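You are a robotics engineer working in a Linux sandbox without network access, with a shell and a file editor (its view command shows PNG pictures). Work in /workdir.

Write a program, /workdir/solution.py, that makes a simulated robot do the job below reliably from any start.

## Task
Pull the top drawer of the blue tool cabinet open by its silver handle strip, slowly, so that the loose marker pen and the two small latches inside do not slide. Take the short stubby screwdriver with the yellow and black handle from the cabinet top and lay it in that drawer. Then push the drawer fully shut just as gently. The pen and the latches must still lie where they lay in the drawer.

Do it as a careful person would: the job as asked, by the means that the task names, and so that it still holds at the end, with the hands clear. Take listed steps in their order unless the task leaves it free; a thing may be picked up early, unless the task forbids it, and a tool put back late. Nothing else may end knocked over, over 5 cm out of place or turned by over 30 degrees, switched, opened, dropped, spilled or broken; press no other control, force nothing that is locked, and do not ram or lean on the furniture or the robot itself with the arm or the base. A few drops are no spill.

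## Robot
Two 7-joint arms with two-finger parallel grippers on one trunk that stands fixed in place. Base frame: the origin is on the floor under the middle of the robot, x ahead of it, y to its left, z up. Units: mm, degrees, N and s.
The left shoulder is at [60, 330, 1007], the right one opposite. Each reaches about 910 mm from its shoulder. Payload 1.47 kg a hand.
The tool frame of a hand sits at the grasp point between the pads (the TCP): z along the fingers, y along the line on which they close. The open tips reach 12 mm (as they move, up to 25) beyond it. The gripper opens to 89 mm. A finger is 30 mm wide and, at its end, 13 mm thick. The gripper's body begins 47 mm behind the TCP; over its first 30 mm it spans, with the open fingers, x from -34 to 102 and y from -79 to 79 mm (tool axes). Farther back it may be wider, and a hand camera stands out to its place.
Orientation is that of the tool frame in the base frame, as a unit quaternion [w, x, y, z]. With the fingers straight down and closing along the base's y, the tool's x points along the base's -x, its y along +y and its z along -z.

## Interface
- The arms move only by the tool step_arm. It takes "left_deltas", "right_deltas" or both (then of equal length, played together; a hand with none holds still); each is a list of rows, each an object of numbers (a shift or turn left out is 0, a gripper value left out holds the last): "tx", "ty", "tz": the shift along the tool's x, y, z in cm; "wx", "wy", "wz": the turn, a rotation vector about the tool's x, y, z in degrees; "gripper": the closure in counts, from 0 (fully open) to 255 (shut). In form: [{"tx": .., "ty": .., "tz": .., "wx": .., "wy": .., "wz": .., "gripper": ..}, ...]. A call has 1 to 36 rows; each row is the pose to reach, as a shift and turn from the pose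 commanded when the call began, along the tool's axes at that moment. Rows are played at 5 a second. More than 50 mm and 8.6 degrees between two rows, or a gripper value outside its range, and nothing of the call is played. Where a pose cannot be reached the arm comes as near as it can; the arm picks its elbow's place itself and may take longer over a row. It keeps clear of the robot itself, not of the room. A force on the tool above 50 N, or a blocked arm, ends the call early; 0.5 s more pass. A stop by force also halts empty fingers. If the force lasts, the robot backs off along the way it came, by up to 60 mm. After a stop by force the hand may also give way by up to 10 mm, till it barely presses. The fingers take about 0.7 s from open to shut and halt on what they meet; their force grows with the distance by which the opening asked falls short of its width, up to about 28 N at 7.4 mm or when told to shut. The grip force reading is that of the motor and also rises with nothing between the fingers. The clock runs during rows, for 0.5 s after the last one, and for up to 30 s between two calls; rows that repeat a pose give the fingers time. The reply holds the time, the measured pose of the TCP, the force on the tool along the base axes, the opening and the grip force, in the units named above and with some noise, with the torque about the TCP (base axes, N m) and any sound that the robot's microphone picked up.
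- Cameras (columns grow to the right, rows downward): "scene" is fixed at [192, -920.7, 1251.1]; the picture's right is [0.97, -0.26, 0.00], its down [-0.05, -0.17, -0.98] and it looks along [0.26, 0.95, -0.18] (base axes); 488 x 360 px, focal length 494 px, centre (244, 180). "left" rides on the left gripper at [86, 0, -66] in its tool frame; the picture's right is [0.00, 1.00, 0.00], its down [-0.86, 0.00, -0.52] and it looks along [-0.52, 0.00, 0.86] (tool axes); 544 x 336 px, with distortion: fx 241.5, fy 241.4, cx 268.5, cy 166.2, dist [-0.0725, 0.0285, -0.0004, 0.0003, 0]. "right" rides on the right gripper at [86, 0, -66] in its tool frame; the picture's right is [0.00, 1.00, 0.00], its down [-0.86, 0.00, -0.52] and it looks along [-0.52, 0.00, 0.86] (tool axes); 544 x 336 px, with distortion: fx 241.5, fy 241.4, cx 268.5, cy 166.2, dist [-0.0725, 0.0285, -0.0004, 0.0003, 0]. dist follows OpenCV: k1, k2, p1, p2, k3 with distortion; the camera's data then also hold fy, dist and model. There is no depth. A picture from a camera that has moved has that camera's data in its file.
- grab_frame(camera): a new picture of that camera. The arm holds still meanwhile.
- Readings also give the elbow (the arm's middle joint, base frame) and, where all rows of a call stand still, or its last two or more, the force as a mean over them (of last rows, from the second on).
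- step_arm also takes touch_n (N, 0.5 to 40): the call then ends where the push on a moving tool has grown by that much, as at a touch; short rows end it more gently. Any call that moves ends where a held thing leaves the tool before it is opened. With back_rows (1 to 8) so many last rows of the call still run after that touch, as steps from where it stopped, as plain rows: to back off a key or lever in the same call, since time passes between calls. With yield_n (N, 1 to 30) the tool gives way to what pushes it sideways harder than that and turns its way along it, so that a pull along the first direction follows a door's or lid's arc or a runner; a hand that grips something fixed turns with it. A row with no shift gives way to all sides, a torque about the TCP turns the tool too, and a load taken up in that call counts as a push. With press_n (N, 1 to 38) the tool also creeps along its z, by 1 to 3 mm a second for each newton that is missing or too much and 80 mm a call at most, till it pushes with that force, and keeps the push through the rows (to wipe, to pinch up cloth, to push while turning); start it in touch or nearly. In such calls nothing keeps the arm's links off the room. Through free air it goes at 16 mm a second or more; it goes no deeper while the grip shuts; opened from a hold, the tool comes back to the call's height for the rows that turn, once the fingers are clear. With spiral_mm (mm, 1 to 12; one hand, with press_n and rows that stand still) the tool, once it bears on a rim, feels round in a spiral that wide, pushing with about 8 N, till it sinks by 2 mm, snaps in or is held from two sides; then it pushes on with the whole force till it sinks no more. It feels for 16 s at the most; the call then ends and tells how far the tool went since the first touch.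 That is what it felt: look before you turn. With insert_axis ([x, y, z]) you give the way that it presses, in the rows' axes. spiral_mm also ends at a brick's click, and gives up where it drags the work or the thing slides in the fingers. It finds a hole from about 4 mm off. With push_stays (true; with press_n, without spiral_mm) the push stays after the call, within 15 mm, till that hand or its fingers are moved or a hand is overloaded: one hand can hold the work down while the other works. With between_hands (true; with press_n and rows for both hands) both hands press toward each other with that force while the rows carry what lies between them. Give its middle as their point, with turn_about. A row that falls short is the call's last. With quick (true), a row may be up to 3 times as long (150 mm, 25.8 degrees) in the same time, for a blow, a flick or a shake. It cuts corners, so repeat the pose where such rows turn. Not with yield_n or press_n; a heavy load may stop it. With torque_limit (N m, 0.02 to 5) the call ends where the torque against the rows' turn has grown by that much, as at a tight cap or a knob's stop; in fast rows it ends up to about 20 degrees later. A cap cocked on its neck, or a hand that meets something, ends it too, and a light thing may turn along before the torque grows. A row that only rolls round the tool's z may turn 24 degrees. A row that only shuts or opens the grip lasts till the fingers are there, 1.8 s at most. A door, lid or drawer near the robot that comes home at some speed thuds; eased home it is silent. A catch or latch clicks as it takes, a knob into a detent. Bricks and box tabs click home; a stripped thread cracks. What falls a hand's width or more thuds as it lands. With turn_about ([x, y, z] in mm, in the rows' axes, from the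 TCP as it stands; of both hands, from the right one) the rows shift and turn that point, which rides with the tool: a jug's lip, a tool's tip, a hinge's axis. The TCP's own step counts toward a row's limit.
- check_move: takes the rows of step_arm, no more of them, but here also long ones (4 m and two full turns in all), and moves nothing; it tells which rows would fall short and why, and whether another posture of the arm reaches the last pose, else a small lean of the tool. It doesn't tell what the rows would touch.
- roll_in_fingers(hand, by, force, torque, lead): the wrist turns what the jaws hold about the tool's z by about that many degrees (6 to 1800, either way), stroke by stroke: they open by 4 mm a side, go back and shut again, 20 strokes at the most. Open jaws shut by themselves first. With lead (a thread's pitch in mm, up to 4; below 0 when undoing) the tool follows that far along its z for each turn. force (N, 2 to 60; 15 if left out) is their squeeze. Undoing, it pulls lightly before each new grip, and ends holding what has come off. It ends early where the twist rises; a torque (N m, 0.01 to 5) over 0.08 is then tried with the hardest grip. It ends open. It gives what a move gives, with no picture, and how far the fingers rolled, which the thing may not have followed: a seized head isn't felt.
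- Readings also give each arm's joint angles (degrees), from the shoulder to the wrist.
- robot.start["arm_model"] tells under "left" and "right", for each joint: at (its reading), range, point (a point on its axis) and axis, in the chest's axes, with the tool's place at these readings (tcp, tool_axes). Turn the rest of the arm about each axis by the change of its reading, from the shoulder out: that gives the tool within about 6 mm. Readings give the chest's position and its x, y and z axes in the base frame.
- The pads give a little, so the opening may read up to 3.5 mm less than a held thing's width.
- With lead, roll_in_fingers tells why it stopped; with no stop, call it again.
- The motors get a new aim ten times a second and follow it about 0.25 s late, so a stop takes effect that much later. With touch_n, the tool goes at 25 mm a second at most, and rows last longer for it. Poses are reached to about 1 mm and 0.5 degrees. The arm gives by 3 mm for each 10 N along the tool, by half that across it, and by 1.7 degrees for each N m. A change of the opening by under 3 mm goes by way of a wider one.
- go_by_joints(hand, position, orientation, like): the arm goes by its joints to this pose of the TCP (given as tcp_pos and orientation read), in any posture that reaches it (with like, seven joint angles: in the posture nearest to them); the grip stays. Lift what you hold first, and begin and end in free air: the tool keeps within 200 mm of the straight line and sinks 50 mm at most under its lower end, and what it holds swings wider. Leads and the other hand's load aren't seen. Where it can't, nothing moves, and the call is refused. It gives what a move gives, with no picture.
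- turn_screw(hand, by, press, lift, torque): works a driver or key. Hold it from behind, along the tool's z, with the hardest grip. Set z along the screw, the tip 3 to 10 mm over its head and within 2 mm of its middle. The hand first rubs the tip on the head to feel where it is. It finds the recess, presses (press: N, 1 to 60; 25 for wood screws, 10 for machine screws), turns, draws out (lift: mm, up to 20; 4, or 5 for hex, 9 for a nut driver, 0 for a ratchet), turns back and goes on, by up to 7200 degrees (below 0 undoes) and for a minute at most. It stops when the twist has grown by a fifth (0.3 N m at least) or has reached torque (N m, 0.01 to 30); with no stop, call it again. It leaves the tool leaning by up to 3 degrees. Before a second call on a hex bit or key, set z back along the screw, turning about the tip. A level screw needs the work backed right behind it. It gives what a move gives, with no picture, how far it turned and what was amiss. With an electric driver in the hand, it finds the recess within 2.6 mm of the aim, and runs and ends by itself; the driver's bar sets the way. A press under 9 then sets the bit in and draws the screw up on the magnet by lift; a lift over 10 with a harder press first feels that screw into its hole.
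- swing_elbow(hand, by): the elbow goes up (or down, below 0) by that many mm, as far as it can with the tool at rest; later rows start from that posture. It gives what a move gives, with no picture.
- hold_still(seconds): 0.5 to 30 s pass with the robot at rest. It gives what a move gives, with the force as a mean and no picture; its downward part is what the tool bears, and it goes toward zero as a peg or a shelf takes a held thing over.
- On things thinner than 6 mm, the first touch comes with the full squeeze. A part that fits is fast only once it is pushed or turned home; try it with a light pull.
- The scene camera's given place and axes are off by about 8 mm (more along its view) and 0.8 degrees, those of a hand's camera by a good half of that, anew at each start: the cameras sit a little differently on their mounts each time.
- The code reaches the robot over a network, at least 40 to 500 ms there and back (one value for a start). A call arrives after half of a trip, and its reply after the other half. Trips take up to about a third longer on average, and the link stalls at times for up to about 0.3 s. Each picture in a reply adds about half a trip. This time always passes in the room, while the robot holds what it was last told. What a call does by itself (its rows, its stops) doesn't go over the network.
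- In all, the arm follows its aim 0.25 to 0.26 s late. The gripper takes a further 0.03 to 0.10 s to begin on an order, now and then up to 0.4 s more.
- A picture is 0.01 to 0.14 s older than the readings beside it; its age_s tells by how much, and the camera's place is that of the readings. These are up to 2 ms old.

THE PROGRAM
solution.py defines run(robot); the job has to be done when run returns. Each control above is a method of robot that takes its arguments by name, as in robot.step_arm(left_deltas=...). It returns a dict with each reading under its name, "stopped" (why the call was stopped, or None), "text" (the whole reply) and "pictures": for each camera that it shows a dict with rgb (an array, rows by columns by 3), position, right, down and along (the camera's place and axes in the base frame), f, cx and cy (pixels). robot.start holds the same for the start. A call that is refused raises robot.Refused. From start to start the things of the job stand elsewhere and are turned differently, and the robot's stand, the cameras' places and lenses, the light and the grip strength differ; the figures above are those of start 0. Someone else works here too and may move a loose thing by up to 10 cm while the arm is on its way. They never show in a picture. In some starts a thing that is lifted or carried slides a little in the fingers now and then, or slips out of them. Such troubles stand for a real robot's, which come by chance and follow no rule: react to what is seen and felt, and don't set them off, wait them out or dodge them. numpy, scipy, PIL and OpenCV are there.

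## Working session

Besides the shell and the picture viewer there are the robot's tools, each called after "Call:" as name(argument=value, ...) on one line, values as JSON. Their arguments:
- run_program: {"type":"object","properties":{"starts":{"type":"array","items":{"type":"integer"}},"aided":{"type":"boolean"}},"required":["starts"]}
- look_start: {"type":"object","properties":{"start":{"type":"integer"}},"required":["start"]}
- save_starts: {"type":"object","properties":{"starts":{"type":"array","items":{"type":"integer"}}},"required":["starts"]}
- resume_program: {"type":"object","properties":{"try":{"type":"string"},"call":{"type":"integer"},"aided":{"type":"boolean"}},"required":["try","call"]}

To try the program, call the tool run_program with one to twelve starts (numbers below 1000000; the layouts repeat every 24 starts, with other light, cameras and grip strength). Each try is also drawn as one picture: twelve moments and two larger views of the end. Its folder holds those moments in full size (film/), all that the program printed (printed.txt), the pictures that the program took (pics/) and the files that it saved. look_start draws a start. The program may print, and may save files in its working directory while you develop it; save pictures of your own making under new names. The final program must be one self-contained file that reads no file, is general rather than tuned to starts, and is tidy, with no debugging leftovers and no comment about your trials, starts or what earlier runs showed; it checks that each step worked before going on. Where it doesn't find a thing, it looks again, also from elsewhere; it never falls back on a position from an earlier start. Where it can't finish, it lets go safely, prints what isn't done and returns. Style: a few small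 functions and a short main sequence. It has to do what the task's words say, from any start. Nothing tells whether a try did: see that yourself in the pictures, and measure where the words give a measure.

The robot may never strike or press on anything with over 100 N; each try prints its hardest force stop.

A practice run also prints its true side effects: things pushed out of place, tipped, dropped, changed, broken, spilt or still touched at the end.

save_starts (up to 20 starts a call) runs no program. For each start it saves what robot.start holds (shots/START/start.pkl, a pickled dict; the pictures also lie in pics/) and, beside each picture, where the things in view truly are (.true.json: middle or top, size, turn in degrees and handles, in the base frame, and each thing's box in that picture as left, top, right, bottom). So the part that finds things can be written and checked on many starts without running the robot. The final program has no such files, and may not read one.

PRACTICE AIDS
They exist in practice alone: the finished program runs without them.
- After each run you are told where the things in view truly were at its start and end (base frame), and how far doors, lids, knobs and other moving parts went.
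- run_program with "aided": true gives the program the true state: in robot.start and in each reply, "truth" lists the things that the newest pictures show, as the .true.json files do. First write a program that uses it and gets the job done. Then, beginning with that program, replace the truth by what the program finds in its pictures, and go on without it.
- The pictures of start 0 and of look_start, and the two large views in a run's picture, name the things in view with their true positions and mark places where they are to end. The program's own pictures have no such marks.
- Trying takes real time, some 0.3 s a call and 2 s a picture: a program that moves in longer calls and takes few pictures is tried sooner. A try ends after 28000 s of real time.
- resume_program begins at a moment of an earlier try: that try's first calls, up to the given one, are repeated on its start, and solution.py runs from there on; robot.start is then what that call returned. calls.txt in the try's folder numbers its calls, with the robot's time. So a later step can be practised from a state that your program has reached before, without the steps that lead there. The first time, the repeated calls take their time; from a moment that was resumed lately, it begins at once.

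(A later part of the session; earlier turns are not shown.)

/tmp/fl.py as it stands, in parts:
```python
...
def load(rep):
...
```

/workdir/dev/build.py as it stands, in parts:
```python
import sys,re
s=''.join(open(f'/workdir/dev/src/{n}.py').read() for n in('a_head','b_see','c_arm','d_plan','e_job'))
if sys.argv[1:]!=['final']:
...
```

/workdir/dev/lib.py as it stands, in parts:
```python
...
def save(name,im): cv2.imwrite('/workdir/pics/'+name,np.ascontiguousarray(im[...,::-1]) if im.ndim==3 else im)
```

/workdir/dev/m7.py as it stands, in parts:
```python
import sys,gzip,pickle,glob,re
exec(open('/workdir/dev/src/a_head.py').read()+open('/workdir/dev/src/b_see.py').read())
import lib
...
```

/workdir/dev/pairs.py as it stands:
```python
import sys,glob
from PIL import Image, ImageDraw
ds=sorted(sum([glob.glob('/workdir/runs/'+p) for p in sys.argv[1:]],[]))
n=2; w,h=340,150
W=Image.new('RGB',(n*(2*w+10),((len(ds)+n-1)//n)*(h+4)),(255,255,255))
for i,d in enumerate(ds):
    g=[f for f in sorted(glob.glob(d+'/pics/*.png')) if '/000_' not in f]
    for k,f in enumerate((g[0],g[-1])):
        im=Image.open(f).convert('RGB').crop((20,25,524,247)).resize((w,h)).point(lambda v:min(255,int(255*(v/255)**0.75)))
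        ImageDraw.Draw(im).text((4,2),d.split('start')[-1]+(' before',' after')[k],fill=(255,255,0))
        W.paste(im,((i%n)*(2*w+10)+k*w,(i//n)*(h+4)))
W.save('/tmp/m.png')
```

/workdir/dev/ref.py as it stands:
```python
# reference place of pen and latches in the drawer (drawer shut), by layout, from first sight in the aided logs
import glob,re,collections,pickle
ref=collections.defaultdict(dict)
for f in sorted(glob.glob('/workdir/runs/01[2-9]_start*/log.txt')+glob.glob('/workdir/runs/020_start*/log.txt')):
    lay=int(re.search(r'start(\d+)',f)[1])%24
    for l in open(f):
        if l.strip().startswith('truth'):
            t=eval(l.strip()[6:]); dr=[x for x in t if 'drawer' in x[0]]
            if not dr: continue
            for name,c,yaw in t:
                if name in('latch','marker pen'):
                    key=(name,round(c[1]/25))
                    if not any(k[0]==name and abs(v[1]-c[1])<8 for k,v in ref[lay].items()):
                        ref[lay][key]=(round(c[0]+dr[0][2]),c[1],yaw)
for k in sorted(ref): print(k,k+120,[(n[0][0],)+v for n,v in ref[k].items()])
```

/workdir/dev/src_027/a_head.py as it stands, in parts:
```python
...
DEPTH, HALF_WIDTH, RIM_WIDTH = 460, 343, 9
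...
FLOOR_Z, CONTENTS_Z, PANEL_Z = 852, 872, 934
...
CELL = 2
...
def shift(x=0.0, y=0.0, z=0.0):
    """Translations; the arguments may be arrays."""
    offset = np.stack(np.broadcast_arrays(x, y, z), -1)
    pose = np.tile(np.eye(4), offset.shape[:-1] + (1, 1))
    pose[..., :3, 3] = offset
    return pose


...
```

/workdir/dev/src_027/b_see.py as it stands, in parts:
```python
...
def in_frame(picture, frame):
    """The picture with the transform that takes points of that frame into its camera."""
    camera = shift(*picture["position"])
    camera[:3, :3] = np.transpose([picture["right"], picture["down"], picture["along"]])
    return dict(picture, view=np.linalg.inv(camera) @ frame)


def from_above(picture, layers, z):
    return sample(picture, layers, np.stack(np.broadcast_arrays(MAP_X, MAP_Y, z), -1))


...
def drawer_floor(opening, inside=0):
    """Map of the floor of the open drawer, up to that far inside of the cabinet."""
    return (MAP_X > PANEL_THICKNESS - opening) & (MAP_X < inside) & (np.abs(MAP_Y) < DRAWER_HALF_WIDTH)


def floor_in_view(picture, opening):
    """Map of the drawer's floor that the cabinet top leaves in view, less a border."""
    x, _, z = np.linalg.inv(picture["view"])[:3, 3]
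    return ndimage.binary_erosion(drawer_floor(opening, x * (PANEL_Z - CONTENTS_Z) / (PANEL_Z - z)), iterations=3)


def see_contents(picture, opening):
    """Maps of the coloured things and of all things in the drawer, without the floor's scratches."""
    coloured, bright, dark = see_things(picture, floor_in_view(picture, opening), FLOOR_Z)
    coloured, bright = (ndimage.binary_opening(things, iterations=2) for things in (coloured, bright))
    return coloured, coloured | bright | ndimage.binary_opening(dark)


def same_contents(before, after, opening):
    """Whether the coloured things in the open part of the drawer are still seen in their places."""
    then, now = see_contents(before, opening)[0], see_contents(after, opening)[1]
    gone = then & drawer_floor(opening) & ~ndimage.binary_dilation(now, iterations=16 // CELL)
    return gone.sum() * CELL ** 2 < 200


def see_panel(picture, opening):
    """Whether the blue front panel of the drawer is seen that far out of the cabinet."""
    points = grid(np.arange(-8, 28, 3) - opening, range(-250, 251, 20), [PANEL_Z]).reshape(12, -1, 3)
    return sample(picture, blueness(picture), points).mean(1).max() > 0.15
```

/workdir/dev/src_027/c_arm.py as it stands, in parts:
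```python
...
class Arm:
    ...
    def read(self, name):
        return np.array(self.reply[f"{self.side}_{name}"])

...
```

Call:
run_program(starts=[240,241,242,243,244,245,246,247,248,249,250,251])

```text
start 240: the program ran to its end; ended at 227 s after 79 calls; force stops 0; side effects: none; picture: runs/027_start240/film.png
truly, at the start (base frame, mm): top tool cabinet drawer middle [704.0, 210.0, 872.0], slid to 0.0 (shut 0.0, open 375.0); stubby screwdriver middle [681.0, 159.0, 976.0], turned -58.0 degrees
truly, at the end (base frame, mm): top tool cabinet drawer middle [704.0, 210.0, 872.0], slid to 0.0 (shut 0.0, open 375.0); stubby screwdriver middle [637.0, 229.0, 861.0], turned -79.0 degrees; latch middle [769.0, 136.0, 859.0], turned 49.0 degrees; latch middle [860.0, 18.0, 859.0], turned -177.0 degrees; marker pen middle [636.0, 446.0, 861.0], turned -126.0 degrees
truly, parts that move: top tool cabinet drawer slides from 0 (shut) to 375 (open) mm: 0 at the start, 0 to 238.1 on the way, 0 at the end; second tool cabinet drawer slides from 0 (shut) to 375 (open) mm: 0 at the start, 0 to 0 on the way, 0 at the end; third tool cabinet drawer slides from 0 (shut) to 375 (open) mm: 0 at the start, 0 to 0 on the way, 0 at the end; fourth tool cabinet drawer slides from 0 (shut) to 375 (open) mm: 0 at the start, 0 to 0 on the way, 0 at the end
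Done.

start 241: the program ran to its end; ended at 241 s after 84 calls; force stops 0; side effects: none; picture: runs/027_start241/film.png
truly, at the start (base frame, mm): top tool cabinet drawer middle [646.0, -100.0, 872.0], slid to 0.0 (shut 0.0, open 375.0); stubby screwdriver middle [617.0, -349.0, 976.0], turned 50.0 degrees; hex key middle [617.0, -233.0, 962.0], turned -84.0 degrees
truly, at the end (base frame, mm): top tool cabinet drawer middle [646.0, -100.0, 872.0], slid to -0.0 (shut 0.0, open 375.0); stubby screwdriver middle [639.0, -104.0, 869.0], turned 58.0 degrees; latch middle [632.0, -298.0, 859.0], turned 84.0 degrees; latch middle [816.0, -319.0, 859.0], turned -66.0 degrees; marker pen middle [641.0, 129.0, 861.0], turned 128.0 degrees
truly, parts that move: top tool cabinet drawer slides from 0 (shut) to 375 (open) mm: 0 at the start, 0 to 239 on the way, -0 at the end; second tool cabinet drawer slides from 0 (shut) to 375 (open) mm: 0 at the start, 0 to 0 on the way, 0 at the end; third tool cabinet drawer slides from 0 (shut) to 375 (open) mm: 0 at the start, 0 to 0 on the way, 0 at the end; fourth tool cabinet drawer slides from 0 (shut) to 375 (open) mm: 0 at the start, 0 to 0 on the way, 0 at the end
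Done.

start 242: the program ran to its end; ended at 216 s after 74 calls; force stops 0; side effects: none; picture: runs/027_start242/film.png
truly, at the start (base frame, mm): top tool cabinet drawer middle [696.0, -50.0, 872.0], slid to 0.0 (shut 0.0, open 375.0); stubby screwdriver middle [693.0, -300.0, 976.0], turned 79.0 degrees; hex key middle [667.0, -191.0, 962.0], turned -84.0 degrees
truly, at the end (base frame, mm): top tool cabinet drawer middle [696.0, -50.0, 872.0], slid to -0.0 (shut 0.0, open 375.0); latch middle [673.0, -95.0, 859.0], turned -23.0 degrees; latch middle [625.0, -215.0, 859.0], turned -25.0 degrees; marker pen middle [839.0, 60.0, 861.0], turned -47.0 degrees
truly, parts that move: top tool cabinet drawer slides from 0 (shut) to 375 (open) mm: 0 at the start, 0 to 238.7 on the way, -0 at the end; second tool cabinet drawer slides from 0 (shut) to 375 (open) mm: 0 at the start, 0 to 0 on the way, 0 at the end; third tool cabinet drawer slides from 0 (shut) to 375 (open) mm: 0 at the start, 0 to 0 on the way, 0 at the end; fourth tool cabinet drawer slides from 0 (shut) to 375 (open) mm: 0 at the start, 0 to 0 on the way, 0 at the end
Done.

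start 243: the program ran to its end; ended at 224 s after 74 calls; force stops 0; side effects: none; picture: runs/027_start243/film.png
truly, at the start (base frame, mm): top tool cabinet drawer middle [696.0, -50.0, 872.0], slid to 0.0 (shut 0.0, open 375.0); stubby screwdriver middle [688.0, -37.0, 976.0], turned 142.0 degrees; hex key middle [667.0, -265.0, 962.0], turned -84.0 degrees
truly, at the end (base frame, mm): top tool cabinet drawer middle [696.0, -50.0, 872.0], slid to 0.0 (shut 0.0, open 375.0); stubby screwdriver middle [708.0, 109.0, 869.0], turned 129.0 degrees; latch middle [671.0, -144.0, 859.0], turned -120.0 degrees; latch middle [792.0, -230.0, 859.0], turned 73.0 degrees; marker pen middle [826.0, 1.0, 861.0], turned -137.0 degrees
truly, parts that move: top tool cabinet drawer slides from 0 (shut) to 375 (open) mm: 0 at the start, 0 to 239 on the way, 0 at the end; second tool cabinet drawer slides from 0 (shut) to 375 (open) mm: 0 at the start, 0 to 0 on the way, 0 at the end; third tool cabinet drawer slides from 0 (shut) to 375 (open) mm: 0 at the start, 0 to 0 on the way, 0 at the end; fourth tool cabinet drawer slides from 0 (shut) to 375 (open) mm: 0 at the start, 0 to 0 on the way, 0 at the end
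Done.

start 244: the program ran to its end; ended at 228 s after 74 calls; force stops 0; side effects: none; picture: runs/027_start244/film.png
truly, at the start (base frame, mm): top tool cabinet drawer middle [696.0, 0.0, 872.0], slid to 0.0 (shut 0.0, open 375.0); stubby screwdriver middle [626.0, 105.0, 976.0], turned 31.0 degrees; hex key middle [708.0, -60.0, 962.0], turned -84.0 degrees
truly, at the end (base frame, mm): top tool cabinet drawer middle [696.0, 0.0, 872.0], slid to 0.0 (shut 0.0, open 375.0); stubby screwdriver middle [687.0, 187.0, 869.0], turned 27.0 degrees; latch middle [699.0, -130.0, 859.0], turned -7.0 degrees; latch middle [847.0, -232.0, 859.0], turned 148.0 degrees; marker pen middle [642.0, 43.0, 861.0], turned -60.0 degrees
truly, parts that move: top tool cabinet drawer slides from 0 (shut) to 375 (open) mm: 0 at the start, 0 to 237.5 on the way, 0 at the end; second tool cabinet drawer slides from 0 (shut) to 375 (open) mm: 0 at the start, 0 to 0 on the way, 0 at the end; third tool cabinet drawer slides from 0 (shut) to 375 (open) mm: 0 at the start, 0 to 0 on the way, 0 at the end; fourth tool cabinet drawer slides from 0 (shut) to 375 (open) mm: 0 at the start, 0 to 0 on the way, 0 at the end
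Done.

start 245: the program ran to its end; ended at 355 s after 117 calls; force stops 0; side effects: none; picture: runs/027_start245/film.png
truly, at the start (base frame, mm): top tool cabinet drawer middle [746.0, 50.0, 872.0], slid to 0.0 (shut 0.0, open 375.0); stubby screwdriver middle [845.0, -39.0, 976.0], turned -74.0 degrees; hex key middle [717.0, 38.0, 962.0], turned -84.0 degrees
truly, at the end (base frame, mm): top tool cabinet drawer middle [746.0, 50.0, 872.0], slid to -0.0 (shut 0.0, open 375.0); stubby screwdriver middle [670.0, 66.0, 861.0], turned 132.0 degrees; latch middle [680.0, -107.0, 859.0], turned 97.0 degrees; latch middle [827.0, -162.0, 859.0], turned 84.0 degrees
truly, parts that move: top tool cabinet drawer slides from 0 (shut) to 375 (open) mm: 0 at the start, 0 to 239 on the way, -0 at the end; second tool cabinet drawer slides from 0 (shut) to 375 (open) mm: 0 at the start, 0 to 0 on the way, 0 at the end; third tool cabinet drawer slides from 0 (shut) to 375 (open) mm: 0 at the start, 0 to 0 on the way, 0 at the end; fourth tool cabinet drawer slides from 0 (shut) to 375 (open) mm: 0 at the start, 0 to 0 on the way, 0 at the end
The screwdriver slipped out of the fingers.
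The screwdriver slipped out of the fingers.
The screwdriver slipped out of the fingers.
Done.

start 246: the program ran to its end; ended at 216 s after 74 calls; force stops 0; side effects: none; picture: runs/027_start246/film.png
truly, at the start (base frame, mm): top tool cabinet drawer middle [646.0, -50.0, 872.0], slid to 0.0 (shut 0.0, open 375.0); stubby screwdriver middle [695.0, -5.0, 976.0], turned 109.0 degrees; hex key middle [617.0, -283.0, 962.0], turned -84.0 degrees
truly, at the end (base frame, mm): top tool cabinet drawer middle [646.0, -50.0, 872.0], slid to 0.0 (shut 0.0, open 375.0); stubby screwdriver middle [649.0, -12.0, 869.0], turned 89.0 degrees; latch middle [671.0, -207.0, 859.0], turned -111.0 degrees; latch middle [819.0, -255.0, 859.0], turned -139.0 degrees; marker pen middle [766.0, 171.0, 861.0], turned -127.0 degrees
truly, parts that move: top tool cabinet drawer slides from 0 (shut) to 375 (open) mm: 0 at the start, 0 to 237.3 on the way, 0 at the end; second tool cabinet drawer slides from 0 (shut) to 375 (open) mm: 0 at the start, 0 to 0 on the way, 0 at the end; third tool cabinet drawer slides from 0 (shut) to 375 (open) mm: 0 at the start, 0 to 0 on the way, 0 at the end; fourth tool cabinet drawer slides from 0 (shut) to 375 (open) mm: 0 at the start, 0 to 0 on the way, 0 at the end
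Done.

start 247: the program ran to its end; ended at 235 s after 81 calls; force stops 0; side effects: none; picture: runs/027_start247/film.png
truly, at the start (base frame, mm): top tool cabinet drawer middle [646.0, -50.0, 872.0], slid to 0.0 (shut 0.0, open 375.0); stubby screwdriver middle [583.0, 82.0, 976.0], turned -151.0 degrees; hex key middle [617.0, -74.0, 962.0], turned -84.0 degrees; flat screwdriver middle [748.0, 24.0, 975.0], turned -86.0 degrees
truly, at the end (base frame, mm): top tool cabinet drawer middle [646.0, -50.0, 872.0], slid to -0.0 (shut 0.0, open 375.0); stubby screwdriver middle [635.0, 8.0, 869.0], turned -133.0 degrees; latch middle [585.0, -119.0, 859.0], turned -70.0 degrees; latch middle [579.0, -279.0, 859.0], turned 46.0 degrees; marker pen middle [731.0, 146.0, 861.0], turned -171.0 degrees
truly, parts that move: top tool cabinet drawer slides from 0 (shut) to 375 (open) mm: 0 at the start, 0 to 236.3 on the way, -0 at the end; second tool cabinet drawer slides from 0 (shut) to 375 (open) mm: 0 at the start, 0 to 0 on the way, 0 at the end; third tool cabinet drawer slides from 0 (shut) to 375 (open) mm: 0 at the start, 0 to 0 on the way, 0 at the end; fourth tool cabinet drawer slides from 0 (shut) to 375 (open) mm: 0 at the start, 0 to 0 on the way, 0 at the end
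Done.

start 248: the program ran to its end; ended at 245 s after 74 calls; force stops 0; side effects: none; picture: runs/027_start248/film.png
truly, at the start (base frame, mm): top tool cabinet drawer middle [646.0, -50.0, 872.0], slid to 0.0 (shut 0.0, open 375.0); stubby screwdriver middle [764.0, 2.0, 976.0], turned -73.0 degrees; hex key middle [705.0, -110.0, 962.0], turned -84.0 degrees
truly, at the end (base frame, mm): top tool cabinet drawer middle [646.0, -50.0, 872.0], slid to 0.0 (shut 0.0, open 375.0); stubby screwdriver middle [653.0, -107.0, 869.0], turned -74.0 degrees; latch middle [591.0, -165.0, 859.0], turned -98.0 degrees; latch middle [658.0, -316.0, 859.0], turned -144.0 degrees; marker pen middle [713.0, 38.0, 861.0], turned -101.0 degrees
truly, parts that move: top tool cabinet drawer slides from 0 (shut) to 375 (open) mm: 0 at the start, 0 to 238 on the way, 0 at the end; second tool cabinet drawer slides from 0 (shut) to 375 (open) mm: 0 at the start, 0 to 0 on the way, 0 at the end; third tool cabinet drawer slides from 0 (shut) to 375 (open) mm: 0 at the start, 0 to 0 on the way, 0 at the end; fourth tool cabinet drawer slides from 0 (shut) to 375 (open) mm: 0 at the start, 0 to 0 on the way, 0 at the end
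Done.

start 249: the program ran to its end; ended at 205 s after 74 calls; force stops 0; side effects: none; picture: runs/027_start249/film.png
truly, at the start (base frame, mm): top tool cabinet drawer middle [646.0, 0.0, 872.0], slid to 0.0 (shut 0.0, open 375.0); stubby screwdriver middle [640.0, 73.0, 976.0], turned 11.0 degrees; hex key middle [617.0, -103.0, 962.0], turned -84.0 degrees
truly, at the end (base frame, mm): top tool cabinet drawer middle [646.0, 0.0, 872.0], slid to 0.0 (shut 0.0, open 375.0); stubby screwdriver middle [661.0, 39.0, 869.0], turned 62.0 degrees; latch middle [656.0, -127.0, 859.0], turned -110.0 degrees; latch middle [742.0, -190.0, 859.0], turned 99.0 degrees; marker pen middle [810.0, 80.0, 861.0], turned 148.0 degrees
truly, parts that move: top tool cabinet drawer slides from 0 (shut) to 375 (open) mm: 0 at the start, 0 to 238.2 on the way, 0 at the end; second tool cabinet drawer slides from 0 (shut) to 375 (open) mm: 0 at the start, 0 to 0 on the way, 0 at the end; third tool cabinet drawer slides from 0 (shut) to 375 (open) mm: 0 at the start, 0 to 0 on the way, 0 at the end; fourth tool cabinet drawer slides from 0 (shut) to 375 (open) mm: 0 at the start, 0 to 0 on the way, 0 at the end
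Done.

start 250: the program ran to its end; ended at 226 s after 74 calls; force stops 0; side effects: none; picture: runs/027_start250/film.png
truly, at the start (base frame, mm): top tool cabinet drawer middle [646.0, -50.0, 872.0], slid to 0.0 (shut 0.0, open 375.0); stubby screwdriver middle [625.0, -56.0, 976.0], turned 176.0 degrees; hex key middle [617.0, -255.0, 962.0], turned -84.0 degrees
truly, at the end (base frame, mm): top tool cabinet drawer middle [646.0, -50.0, 872.0], slid to -0.0 (shut 0.0, open 375.0); stubby screwdriver middle [643.0, -10.0, 869.0], turned 132.0 degrees; latch middle [576.0, -120.0, 859.0], turned 3.0 degrees; latch middle [580.0, -279.0, 859.0], turned 64.0 degrees; marker pen middle [789.0, 100.0, 861.0], turned 48.0 degrees
truly, parts that move: top tool cabinet drawer slides from 0 (shut) to 375 (open) mm: 0 at the start, 0 to 238.6 on the way, -0 at the end; second tool cabinet drawer slides from 0 (shut) to 375 (open) mm: 0 at the start, 0 to 0 on the way, 0 at the end; third tool cabinet drawer slides from 0 (shut) to 375 (open) mm: 0 at the start, 0 to 0 on the way, 0 at the end; fourth tool cabinet drawer slides from 0 (shut) to 375 (open) mm: 0 at the start, 0 to 0 on the way, 0 at the end
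Done.

start 251: the program ran to its end; ended at 258 s after 83 calls; force stops 0; side effects: black latch was pushed out of place; picture: runs/027_start251/film.png
truly, at the start (base frame, mm): top tool cabinet drawer middle [646.0, -50.0, 872.0], slid to 0.0 (shut 0.0, open 375.0); stubby screwdriver middle [577.0, -152.0, 976.0], turned -94.0 degrees; hex key middle [685.0, -110.0, 962.0], turned -84.0 degrees
truly, at the end (base frame, mm): top tool cabinet drawer middle [646.0, -50.0, 872.0], slid to -0.0 (shut 0.0, open 375.0); stubby screwdriver middle [802.0, -159.0, 862.0], turned 47.0 degrees; latch middle [582.0, -117.0, 859.0], turned 35.0 degrees; latch middle [727.0, -218.0, 859.0], turned 63.0 degrees; marker pen middle [608.0, 47.0, 861.0], turned -41.0 degrees
truly, parts that move: top tool cabinet drawer slides from 0 (shut) to 375 (open) mm: 0 at the start, 0 to 237.6 on the way, -0 at the end; second tool cabinet drawer slides from 0 (shut) to 375 (open) mm: 0 at the start, 0 to 0 on the way, 0 at the end; third tool cabinet drawer slides from 0 (shut) to 375 (open) mm: 0 at the start, 0 to 0 on the way, 0 at the end; fourth tool cabinet drawer slides from 0 (shut) to 375 (open) mm: 0 at the start, 0 to 0 on the way, 0 at the end
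The screwdriver slipped out of the fingers.
The screwdriver slipped out of the fingers.
Not done: lay the screwdriver down by hand, as it lies in the drawer where it fell.
```

```bash
cd /workdir; python3 dev/pairs.py '027*'; cat runs/027_start251/calls.txt | sed -n 25,62p | cut -c1-260; python3 dev/ref.py 2>/dev/null | head -30
```

```text
25 88.3 s grab_frame
26 92.0 s go_by_joints
27 92.3 s grab_frame
28 101.4 s go_by_joints
29 103.2 s step_arm
30 103.6 s grab_frame
31 106.0 s step_arm
32 107.9 s step_arm
33 112.3 s step_arm
34 112.6 s grab_frame
35 116.9 s step_arm
36 119.3 s step_arm
37 121.2 s step_arm
38 123.2 s step_arm
39 125.6 s go_by_joints
40 125.9 s grab_frame
41 128.9 s go_by_joints
42 129.2 s grab_frame
43 138.3 s go_by_joints
44 140.2 s step_arm
45 140.5 s grab_frame
46 142.9 s step_arm
47 144.7 s step_arm
48 149.1 s step_arm
49 149.4 s grab_frame
50 152.8 s step_arm
51 154.8 s step_arm
52 157.5 s step_arm
53 159.4 s step_arm
54 161.4 s step_arm
55 163.6 s go_by_joints
56 163.9 s grab_frame
57 179.3 s go_by_joints
58 182.5 s go_by_joints
59 186.0 s step_arm
60 188.0 s step_arm
61 190.9 s step_arm
62 192.7 s step_arm
0 120 [('l', 839, -32.0, 49.0), ('l', 929, -150.0, -177.0), ('m', 705, 278.0, -126.0)]
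1 121 [('l', 632, -298.0, 84.0), ('l', 816, -320.0, -66.0), ('m', 641, 129.0, 128.0)]
2 122 [('l', 673, -95.0, -23.0), ('l', 625, -215.0, -25.0), ('m', 839, 60.0, -47.0)]
3 123 [('l', 671, -144.0, -120.0), ('l', 792, -230.0, 73.0), ('m', 826, 1.0, -137.0)]
5 125 [('l', 680, -107.0, 97.0), ('l', 827, -162.0, 84.0), ('m', 959, 180.0, 142.0)]
6 126 [('l', 672, -207.0, -111.0), ('l', 820, -254.0, -139.0), ('m', 766, 171.0, -127.0)]
7 127 [('l', 585, -119.0, -70.0), ('l', 579, -279.0, 46.0), ('m', 731, 146.0, -171.0)]
8 128 [('l', 591, -165.0, -98.0), ('l', 659, -316.0, -144.0), ('m', 713, 38.0, -101.0)]
9 129 [('l', 656, -127.0, -110.0), ('l', 742, -190.0, 99.0), ('m', 810, 80.0, 148.0)]
10 130 [('l', 576, -120.0, 3.0), ('l', 580, -279.0, 64.0), ('m', 789, 100.0, 48.0)]
11 131 [('l', 581, -117.0, 35.0), ('l', 743, -168.0, 36.0), ('m', 608, 47.0, -41.0)]
12 132 [('l', 637, -73.0, -107.0), ('l', 823, -142.0, -6.0), ('m', 584, 183.0, -87.0)]
13 133 [('l', 676, -107.0, -85.0), ('l', 768, -254.0, -154.0)]
14 134 [('l', 567, -304.0, -139.0), ('l', 661, -351.0, -14.0), ('m', 718, 56.0, -73.0)]
15 135 [('l', 719, -83.0, 85.0), ('l', 642, -263.0, -50.0), ('m', 814, 105.0, -1.0)]
16 136 [('l', 680, -154.0, 140.0), ('l', 635, -309.0, -57.0)]
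17 137 [('l', 610, -202.0, 141.0), ('l', 787, -297.0, 38.0)]
18 138 [('l', 713, -66.0, -154.0), ('l', 786, -245.0, 112.0), ('m', 879, 99.0, 124.0)]
19 139 [('l', 613, -89.0, -73.0), ('l', 642, -193.0, 136.0), ('m', 642, 126.0, -83.0)]
20 140 [('l', 673, -137.0, -146.0), ('l', 805, -259.0, -151.0), ('m', 727, 68.0, 73.0)]
21 141 [('l', 633, -119.0, -20.0), ('l', 570, -278.0, 175.0), ('m', 615, 41.0, -32.0)]
22 142 [('l', 608, -165.0, -105.0), ('l', 618, -271.0, 89.0), ('m', 584, 214.0, -76.0)]
23 143 [('l', 607, -106.0, -131.0), ('l', 693, -214.0, 82.0), ('m', 624, 70.0, 55.0)]
```

View /tmp/m.png

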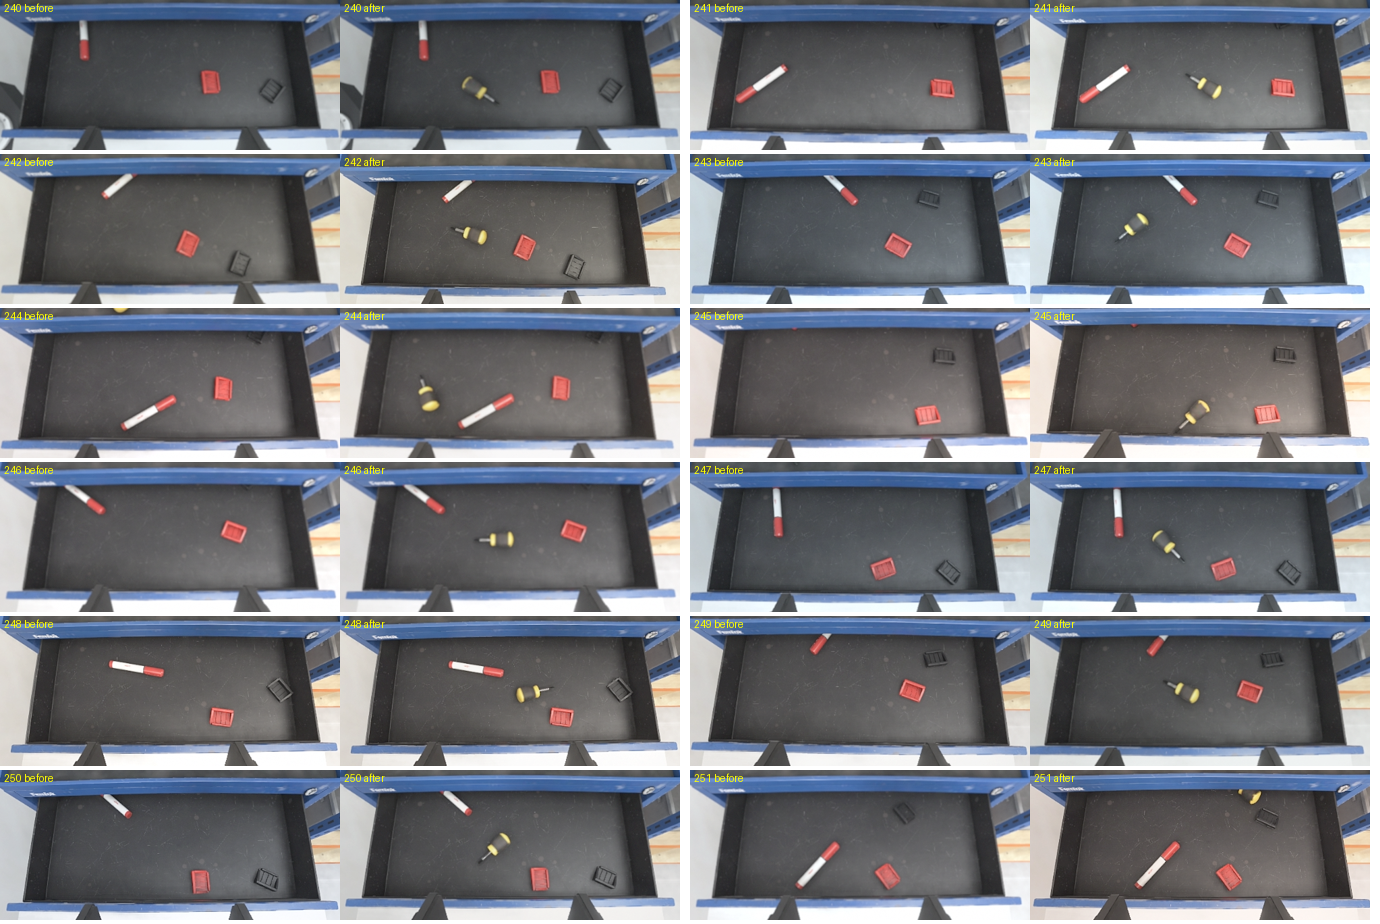

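```bash
cd /workdir; ls runs/027_start251/pics runs/027_start251/film; python3 - <<'E'
import glob
from PIL import Image
g=[f for f in sorted(glob.glob('/workdir/runs/027_start251/pics/*.png')) if '/000_' not in f]
W=Image.new('RGB',(544*3,336*((len(g)+2)//3)))
for i,f in enumerate(g): W.paste(Image.open(f),(i%3*544,i//3*336))
W.save('/tmp/m.png'); print(g)
E
sed -n 25,80p runs/027_start245/calls.txt | tr '\n' ';'
```

```text
runs/027_start251/film:
00_0s.png
01_16s.png
02_39s.png
03_54s.png
04_75s.png
05_88s.png
06_117s.png
07_138s.png
08_179s.png
09_202s.png
10_243s.png
11_258s.png

runs/027_start251/pics:
000_left.json
000_left.png
000_right.json
000_right.png
000_scene.json
000_scene.png
033_left.json
033_left.png
037_right.json
037_right.png
039_right.json
039_right.png
043_right.json
043_right.png
048_right.json
048_right.png
056_right.json
056_right.png
058_right.json
058_right.png
062_right.json
062_right.png
067_right.json
067_right.png
075_right.json
075_right.png
['/workdir/runs/027_start251/pics/033_left.png', '/workdir/runs/027_start251/pics/037_right.png', '/workdir/runs/027_start251/pics/039_right.png', '/workdir/runs/027_start251/pics/043_right.png', '/workdir/runs/027_start251/pics/048_right.png', '/workdir/runs/027_start251/pics/056_right.png', '/workdir/runs/027_start251/pics/058_right.png', '/workdir/runs/027_start251/pics/062_right.png', '/workdir/runs/027_start251/pics/067_right.png', '/workdir/runs/027_start251/pics/075_right.png']
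25 87.6 s go_by_joints;26 90.9 s go_by_joints;27 91.3 s grab_frame;28 101.4 s go_by_joints;29 104.0 s go_by_joints;30 106.2 s step_arm;31 106.6 s grab_frame;32 108.9 s step_arm;33 110.8 s step_arm;34 115.0 s step_arm;35 115.4 s grab_frame;36 119.3 s step_arm;37 121.3 s step_arm;38 124.9 s step_arm;39 126.7 s step_arm;40 128.8 s step_arm;41 132.8 s go_by_joints;42 133.2 s grab_frame;43 136.0 s go_by_joints;44 136.4 s grab_frame;45 145.6 s go_by_joints;46 147.7 s step_arm;47 148.0 s grab_frame;48 150.3 s step_arm;49 152.2 s step_arm;50 156.6 s step_arm;51 157.1 s grab_frame;52 161.8 s step_arm;53 163.9 s step_arm;54 166.5 s step_arm;55 170.2 s step_arm;56 172.6 s step_arm;57 175.1 s step_arm;58 177.1 s step_arm;59 180.4 s go_by_joints;60 180.7 s grab_frame;61 189.3 s go_by_joints;62 193.2 s go_by_joints;63 195.8 s step_arm;64 196.2 s grab_frame;65 198.5 s step_arm;66 200.4 s step_arm;67 204.8 s step_arm;68 205.2 s grab_frame;69 209.7 s step_arm;70 212.0 s step_arm;71 214.7 s step_arm;72 216.7 s step_arm;73 221.3 s go_by_joints;74 221.9 s grab_frame;75 234.7 s go_by_joints;76 237.4 s step_arm;77 237.7 s grab_frame;78 240.0 s step_arm;79 241.8 s step_arm;80 246.1 s step_arm;
```

View /tmp/m.png

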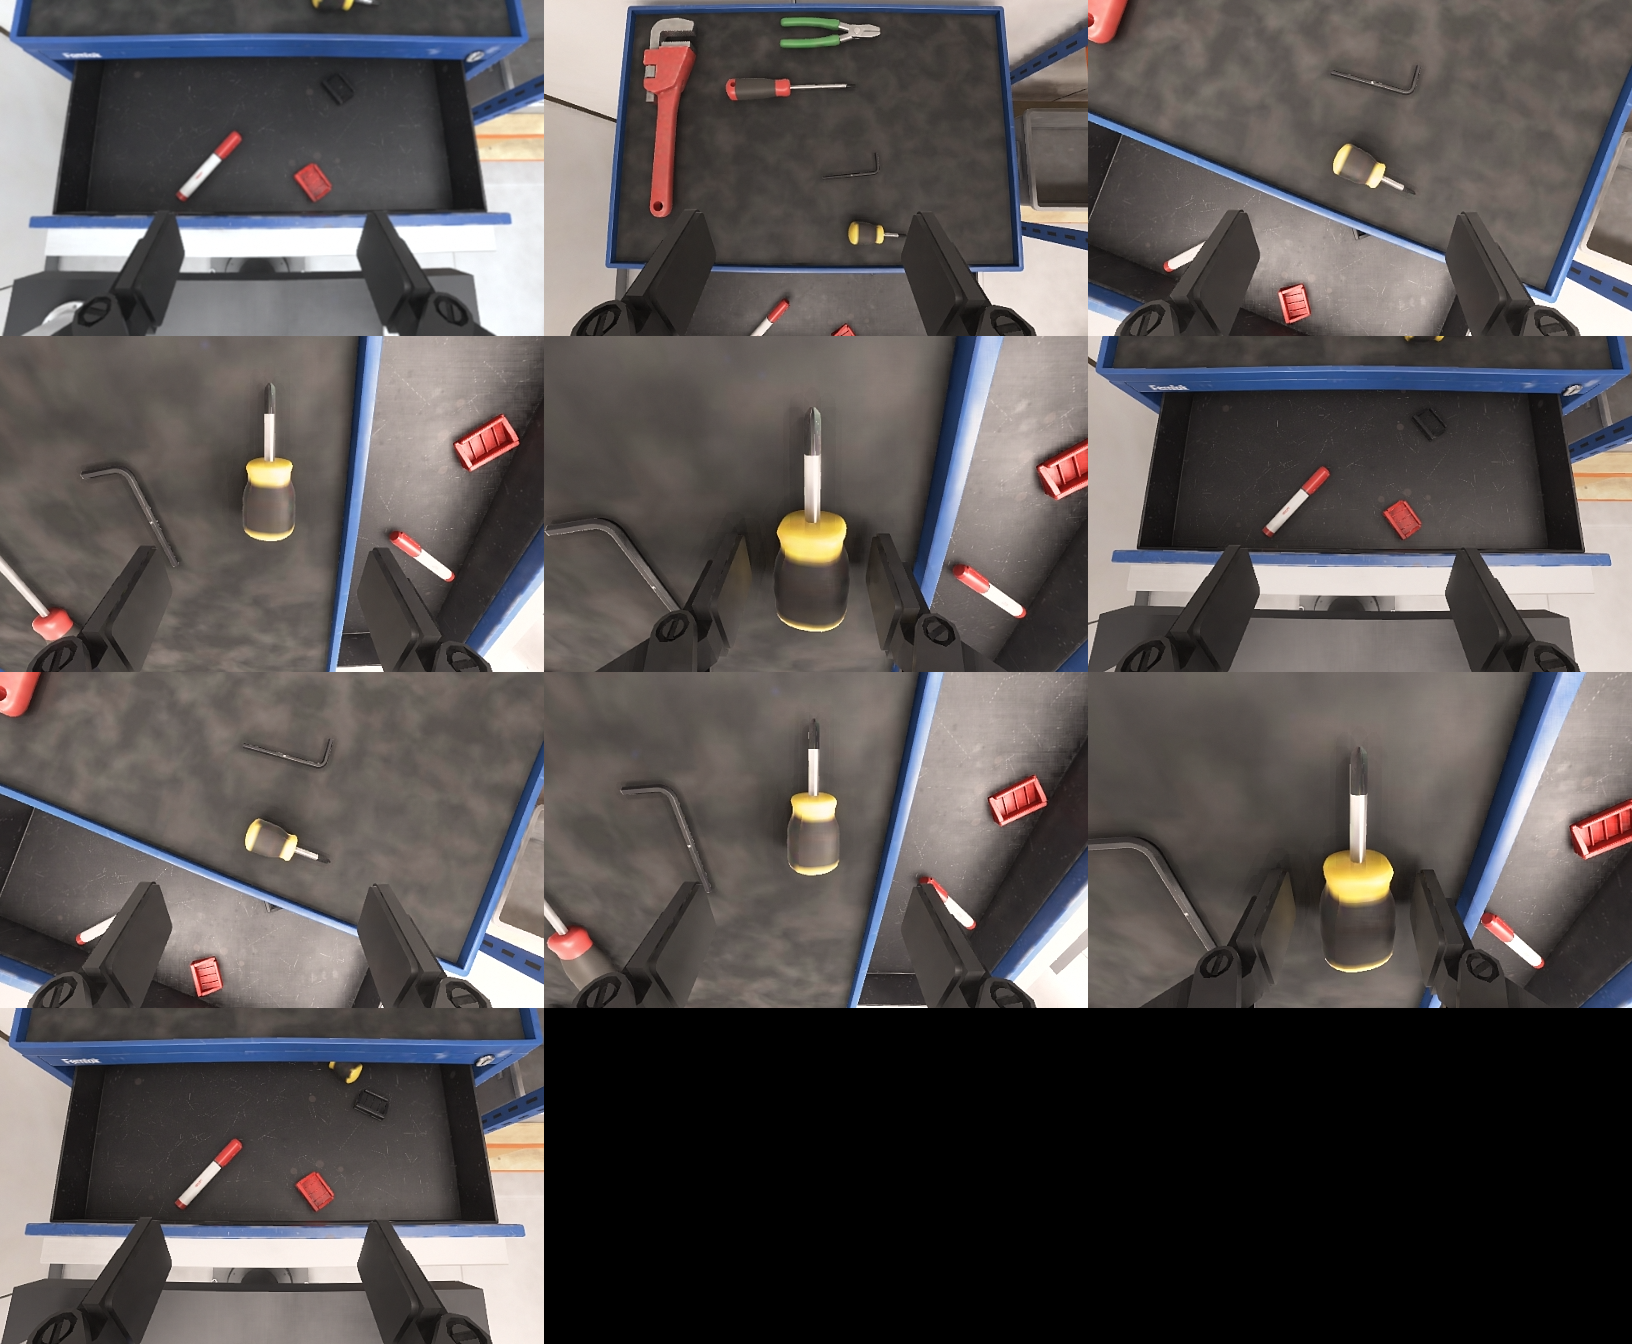

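```bash
cd /workdir; cat > /tmp/sc.py <<'E'
import sys,gzip,pickle,glob,json
from PIL import Image
exec(''.join(open(f'/workdir/dev/src/{n}.py').read() for n in('a_head','b_see')))
def measures(before,after,opening):
    out=[]
    c,then=see_contents(before,opening); now=see_contents(after,opening)[1]
    miss=drawer_floor(opening)&floor_in_view(after,opening)&~ndimage.binary_dilation(now,iterations=16//CELL)
    out.append((c&miss).sum()*4); out.append((then&miss).sum()*4)
    for it in (2,3,4): out.append((ndimage.binary_opening(then,iterations=it)&miss).sum()*4)
    return [int(v) for v in out]
rows=[]
for d in sorted(glob.glob('runs/0[12][0-9]*')):
    fs=sorted(glob.glob(d+'/call_*_see_contents.pkl.gz'))
    if len(fs)<3 or 'same_contents' not in open(d+'/log.txt').read(): continue
    b,a=[pickle.load(gzip.open(f))[1] for f in fs[-2:]]
    rows.append((d[5:],measures(b[0],a[0],b[1])))
def pic(f,frame):
    j=json.load(open(f.replace('.png','.json'))); j['rgb']=np.array(Image.open(f).convert('RGB')); return in_frame(j,frame)
fr=shift(516,-50)
rows.append(('251',measures(pic('runs/027_start251/pics/033_left.png',fr),pic('runs/027_start251/pics/075_right.png',fr),240)))
print(len(rows))
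for r in rows:
    if max(r[1])>40: print(r)
E
python3 /tmp/sc.py
```

```text
67
('012_start2', [0, 92, 84, 60, 0])
('012_start23', [0, 256, 160, 116, 84])
('012_start5', [0, 52, 52, 0, 0])
('013_start0', [0, 140, 52, 0, 0])
('013_start11', [0, 156, 0, 0, 0])
('013_start13', [0, 324, 248, 24, 12])
('013_start16', [0, 348, 120, 24, 24])
('013_start7', [0, 44, 0, 0, 0])
('014_start14', [0, 352, 288, 144, 0])
('014_start21', [0, 368, 272, 120, 0])
('014_start36', [0, 1532, 1408, 1288, 372])
('016_start38', [16, 200, 148, 16, 0])
('017_start53', [0, 1012, 664, 364, 176])
('017_start57', [0, 436, 436, 388, 296])
('018_start36', [0, 384, 248, 216, 176])
('018_start8', [0, 452, 380, 340, 296])
('020_start1', [112, 2952, 2744, 2484, 1932])
('020_start15', [0, 48, 0, 0, 0])
('024_start61', [0, 884, 580, 420, 0])
('024_start62', [28, 48, 28, 16, 0])
('024_start63', [0, 92, 84, 68, 0])
('024_start65', [0, 68, 0, 0, 0])
('024_start66', [0, 532, 364, 240, 224])
('024_start68', [2804, 2932, 2924, 2924, 2924])
('024_start69', [248, 1200, 900, 624, 304])
('025_start61', [0, 944, 736, 160, 0])
('025_start64', [0, 80, 52, 0, 0])
('026_start72', [136, 444, 384, 148, 132])
('026_start75', [0, 72, 28, 16, 0])
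('026_start88', [0, 452, 412, 360, 0])
('251', [0, 1060, 936, 736, 484])
```

```bash
cd /workdir; cat > /tmp/sc2.py <<'E'
import sys,gzip,pickle,glob,json
exec(''.join(open(f'/workdir/dev/src/{n}.py').read() for n in('a_head','b_see')))
rows=[]
for d in sys.argv[1:]:
    fs=sorted(glob.glob('runs/'+d+'/call_*_see_contents.pkl.gz'))
    t=[]
    for f in fs[-2:]:
        p,o=pickle.load(gzip.open(f))[1]
        im=np.uint8(np.clip(from_above(p,p['rgb'],FLOOR_Z+10)*1.5,0,255)); m=see_contents(p,o)[1]
        e=m&~ndimage.binary_erosion(m); im[e]=(0,255,0)
        t.append(cv2.resize(im[70:240,50:370][::-1,::-1],None,fx=2,fy=2,interpolation=cv2.INTER_NEAREST))
    rows.append(np.hstack(t))
cv2.imwrite('/tmp/m.png',np.vstack(rows)[...,::-1])
E
python3 /tmp/sc2.py 014_start36 020_start1 017_start57 026_start88
```

```text
(no output)
```

View /tmp/m.png

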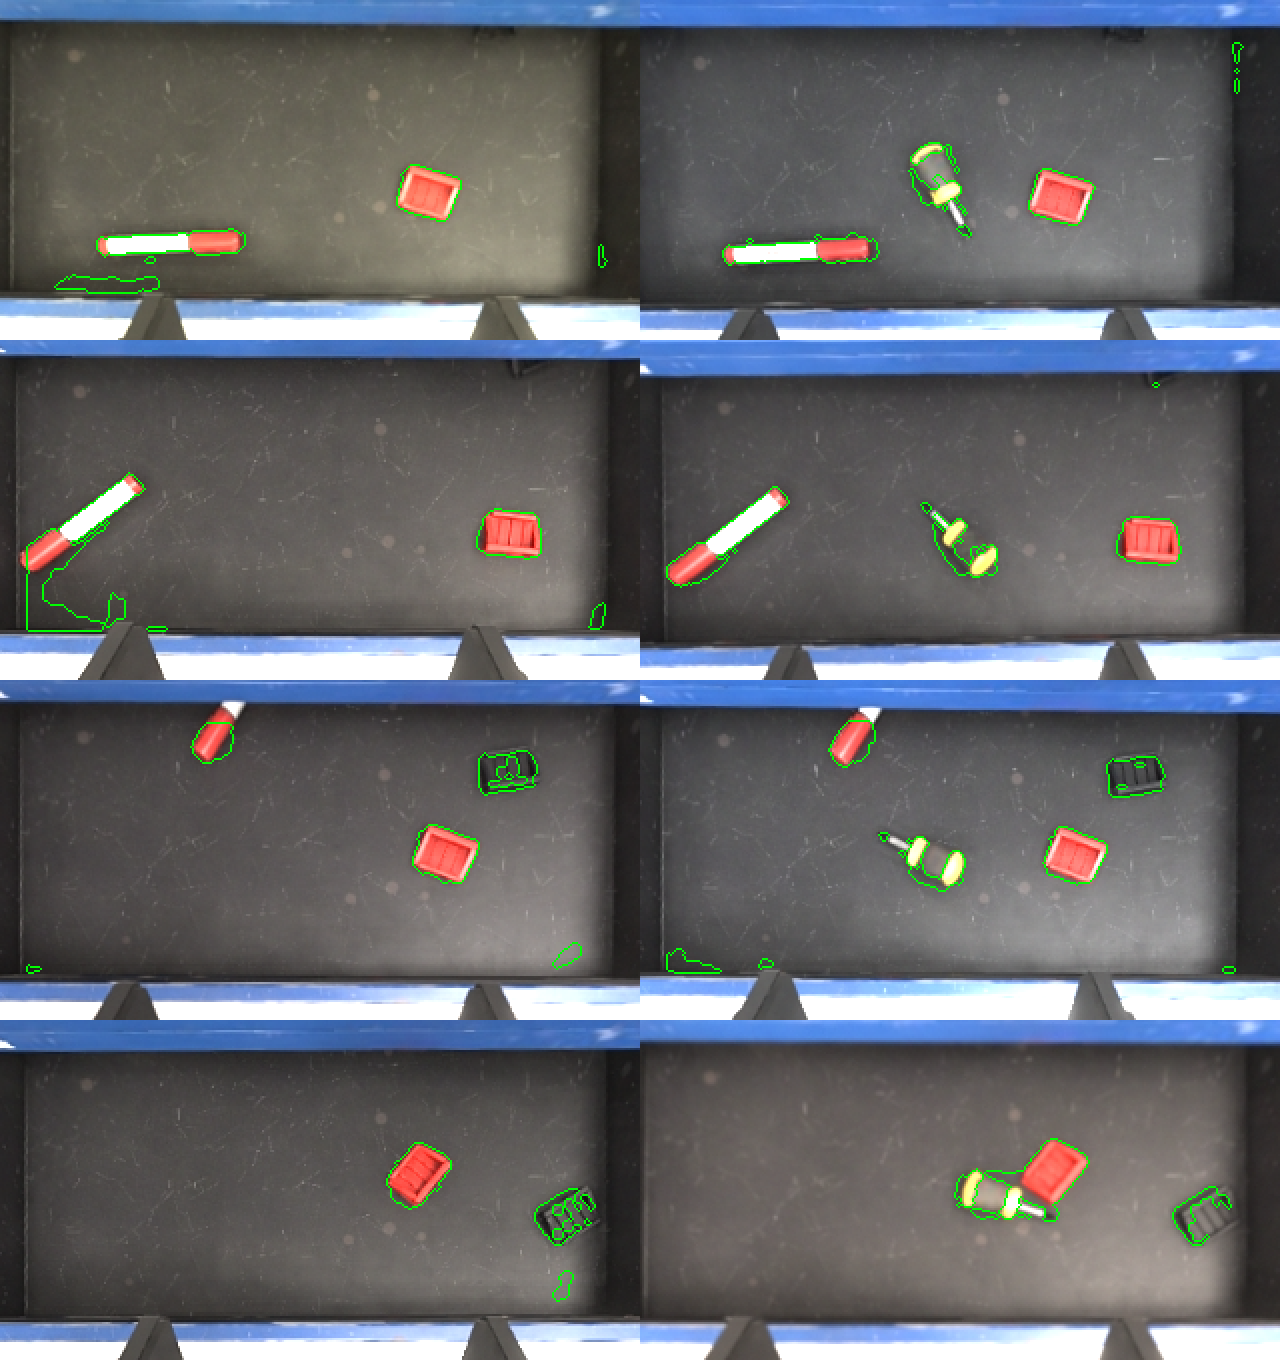

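```bash
cd /workdir; python3 - <<'E'
s=open('/tmp/sc.py').read()
s=s.replace("    for it in (2,3,4): out.append((ndimage.binary_opening(then,iterations=it)&miss).sum()*4)",
"    for m in (40,50,60):\n        inner=ndimage.binary_erosion(drawer_floor(opening,100),iterations=m//CELL)\n        out.append(((c|then&inner)&miss).sum()*4)")
s=s.replace("if max(r[1])>40","if max(r[1][2:])>40")
open('/tmp/sc.py','w').write(s)
E
python3 /tmp/sc.py
```

```text
67
('012_start23', [0, 256, 68, 0, 0])
('017_start53', [0, 1012, 72, 72, 72])
('020_start1', [112, 2952, 296, 212, 188])
('024_start68', [2804, 2932, 2932, 2932, 2932])
('024_start69', [248, 1200, 368, 248, 248])
('026_start72', [136, 444, 440, 424, 324])
('026_start75', [0, 72, 72, 72, 72])
('026_start88', [0, 452, 136, 0, 0])
('251', [0, 1060, 716, 716, 716])
```

```bash
cd /workdir; python3 - <<'E'
p='/workdir/dev/src/b_see.py'
s=open(p).read()
a=s.index('def same_contents'); b=s.index('def see_panel')
s=s[:a]+'''def same_contents(before, after, opening):
    """Whether the things in the open part of the drawer are still seen in their places; its walls cast shadows."""
    (coloured, then), now = see_contents(before, opening), see_contents(after, opening)[1]
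    empty = drawer_floor(opening) & ~ndimage.binary_dilation(now, iterations=16 // CELL)
    unshaded = ndimage.binary_erosion(drawer_floor(opening, DEPTH), iterations=50 // CELL)
    return (coloured & empty).sum() * CELL ** 2 < 200 and (then & unshaded & empty).sum() * CELL ** 2 < 500


'''+s[b:]
open(p,'w').write(s)
s=open('/tmp/sc.py').read()
a=s.index('def measures'); b=s.index('rows=[]')
s=s[:a]+'measures=same_contents\n'+s[b:].replace("if max(r[1][2:])>40","if not r[1]")
open('/tmp/sc3.py','w').write(s)
E
python3 /tmp/sc3.py; python3 dev/slips.py 27 2>&1 | tail -20; cat dev/slips.py
```

```text
67
('024_start68', np.False_)
('024_start69', np.False_)
('251', np.False_)
import glob,re,sys
for d in sorted(glob.glob('/workdir/runs/0*_start*')):
    try: L=open(d+'/log.txt').read().split('\n')
    except: continue
    if int(d.split('/')[-1][:3])<int(sys.argv[1]): continue
    cur=None
    for l in L:
        if '> plan_transfer' in l:
            m=re.search(r'<\[([^\]]*)\] x\[([^\]]*)\] z\[([^\]]*)\]>',l)
            if cur: print(cur)
            cur=d.split('/')[-1]+' z'+m.group(1).split()[2]+' zz'+m.group(3).split()[2]+' : '
        elif cur and ('pick/set_opening' in l or 'lay/' in l or 'set_down/line' in l):
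            w=re.search(r' w ([\d.]+)',l)
            if w and ('lay/line' in l or 'set_down/line' in l or float(w.group(1))<45 and 'pick' in l):
                z=re.search(r'\[([^\]]*)\]',l).group(1).split(',')[2]
                cur+=f"{w.group(1)}"+(f'(LEFT z{z})' if 'left the tool' in l else '')+(' THUD' if 'thud' in l else '')+' '
    if cur: print(cur)
```

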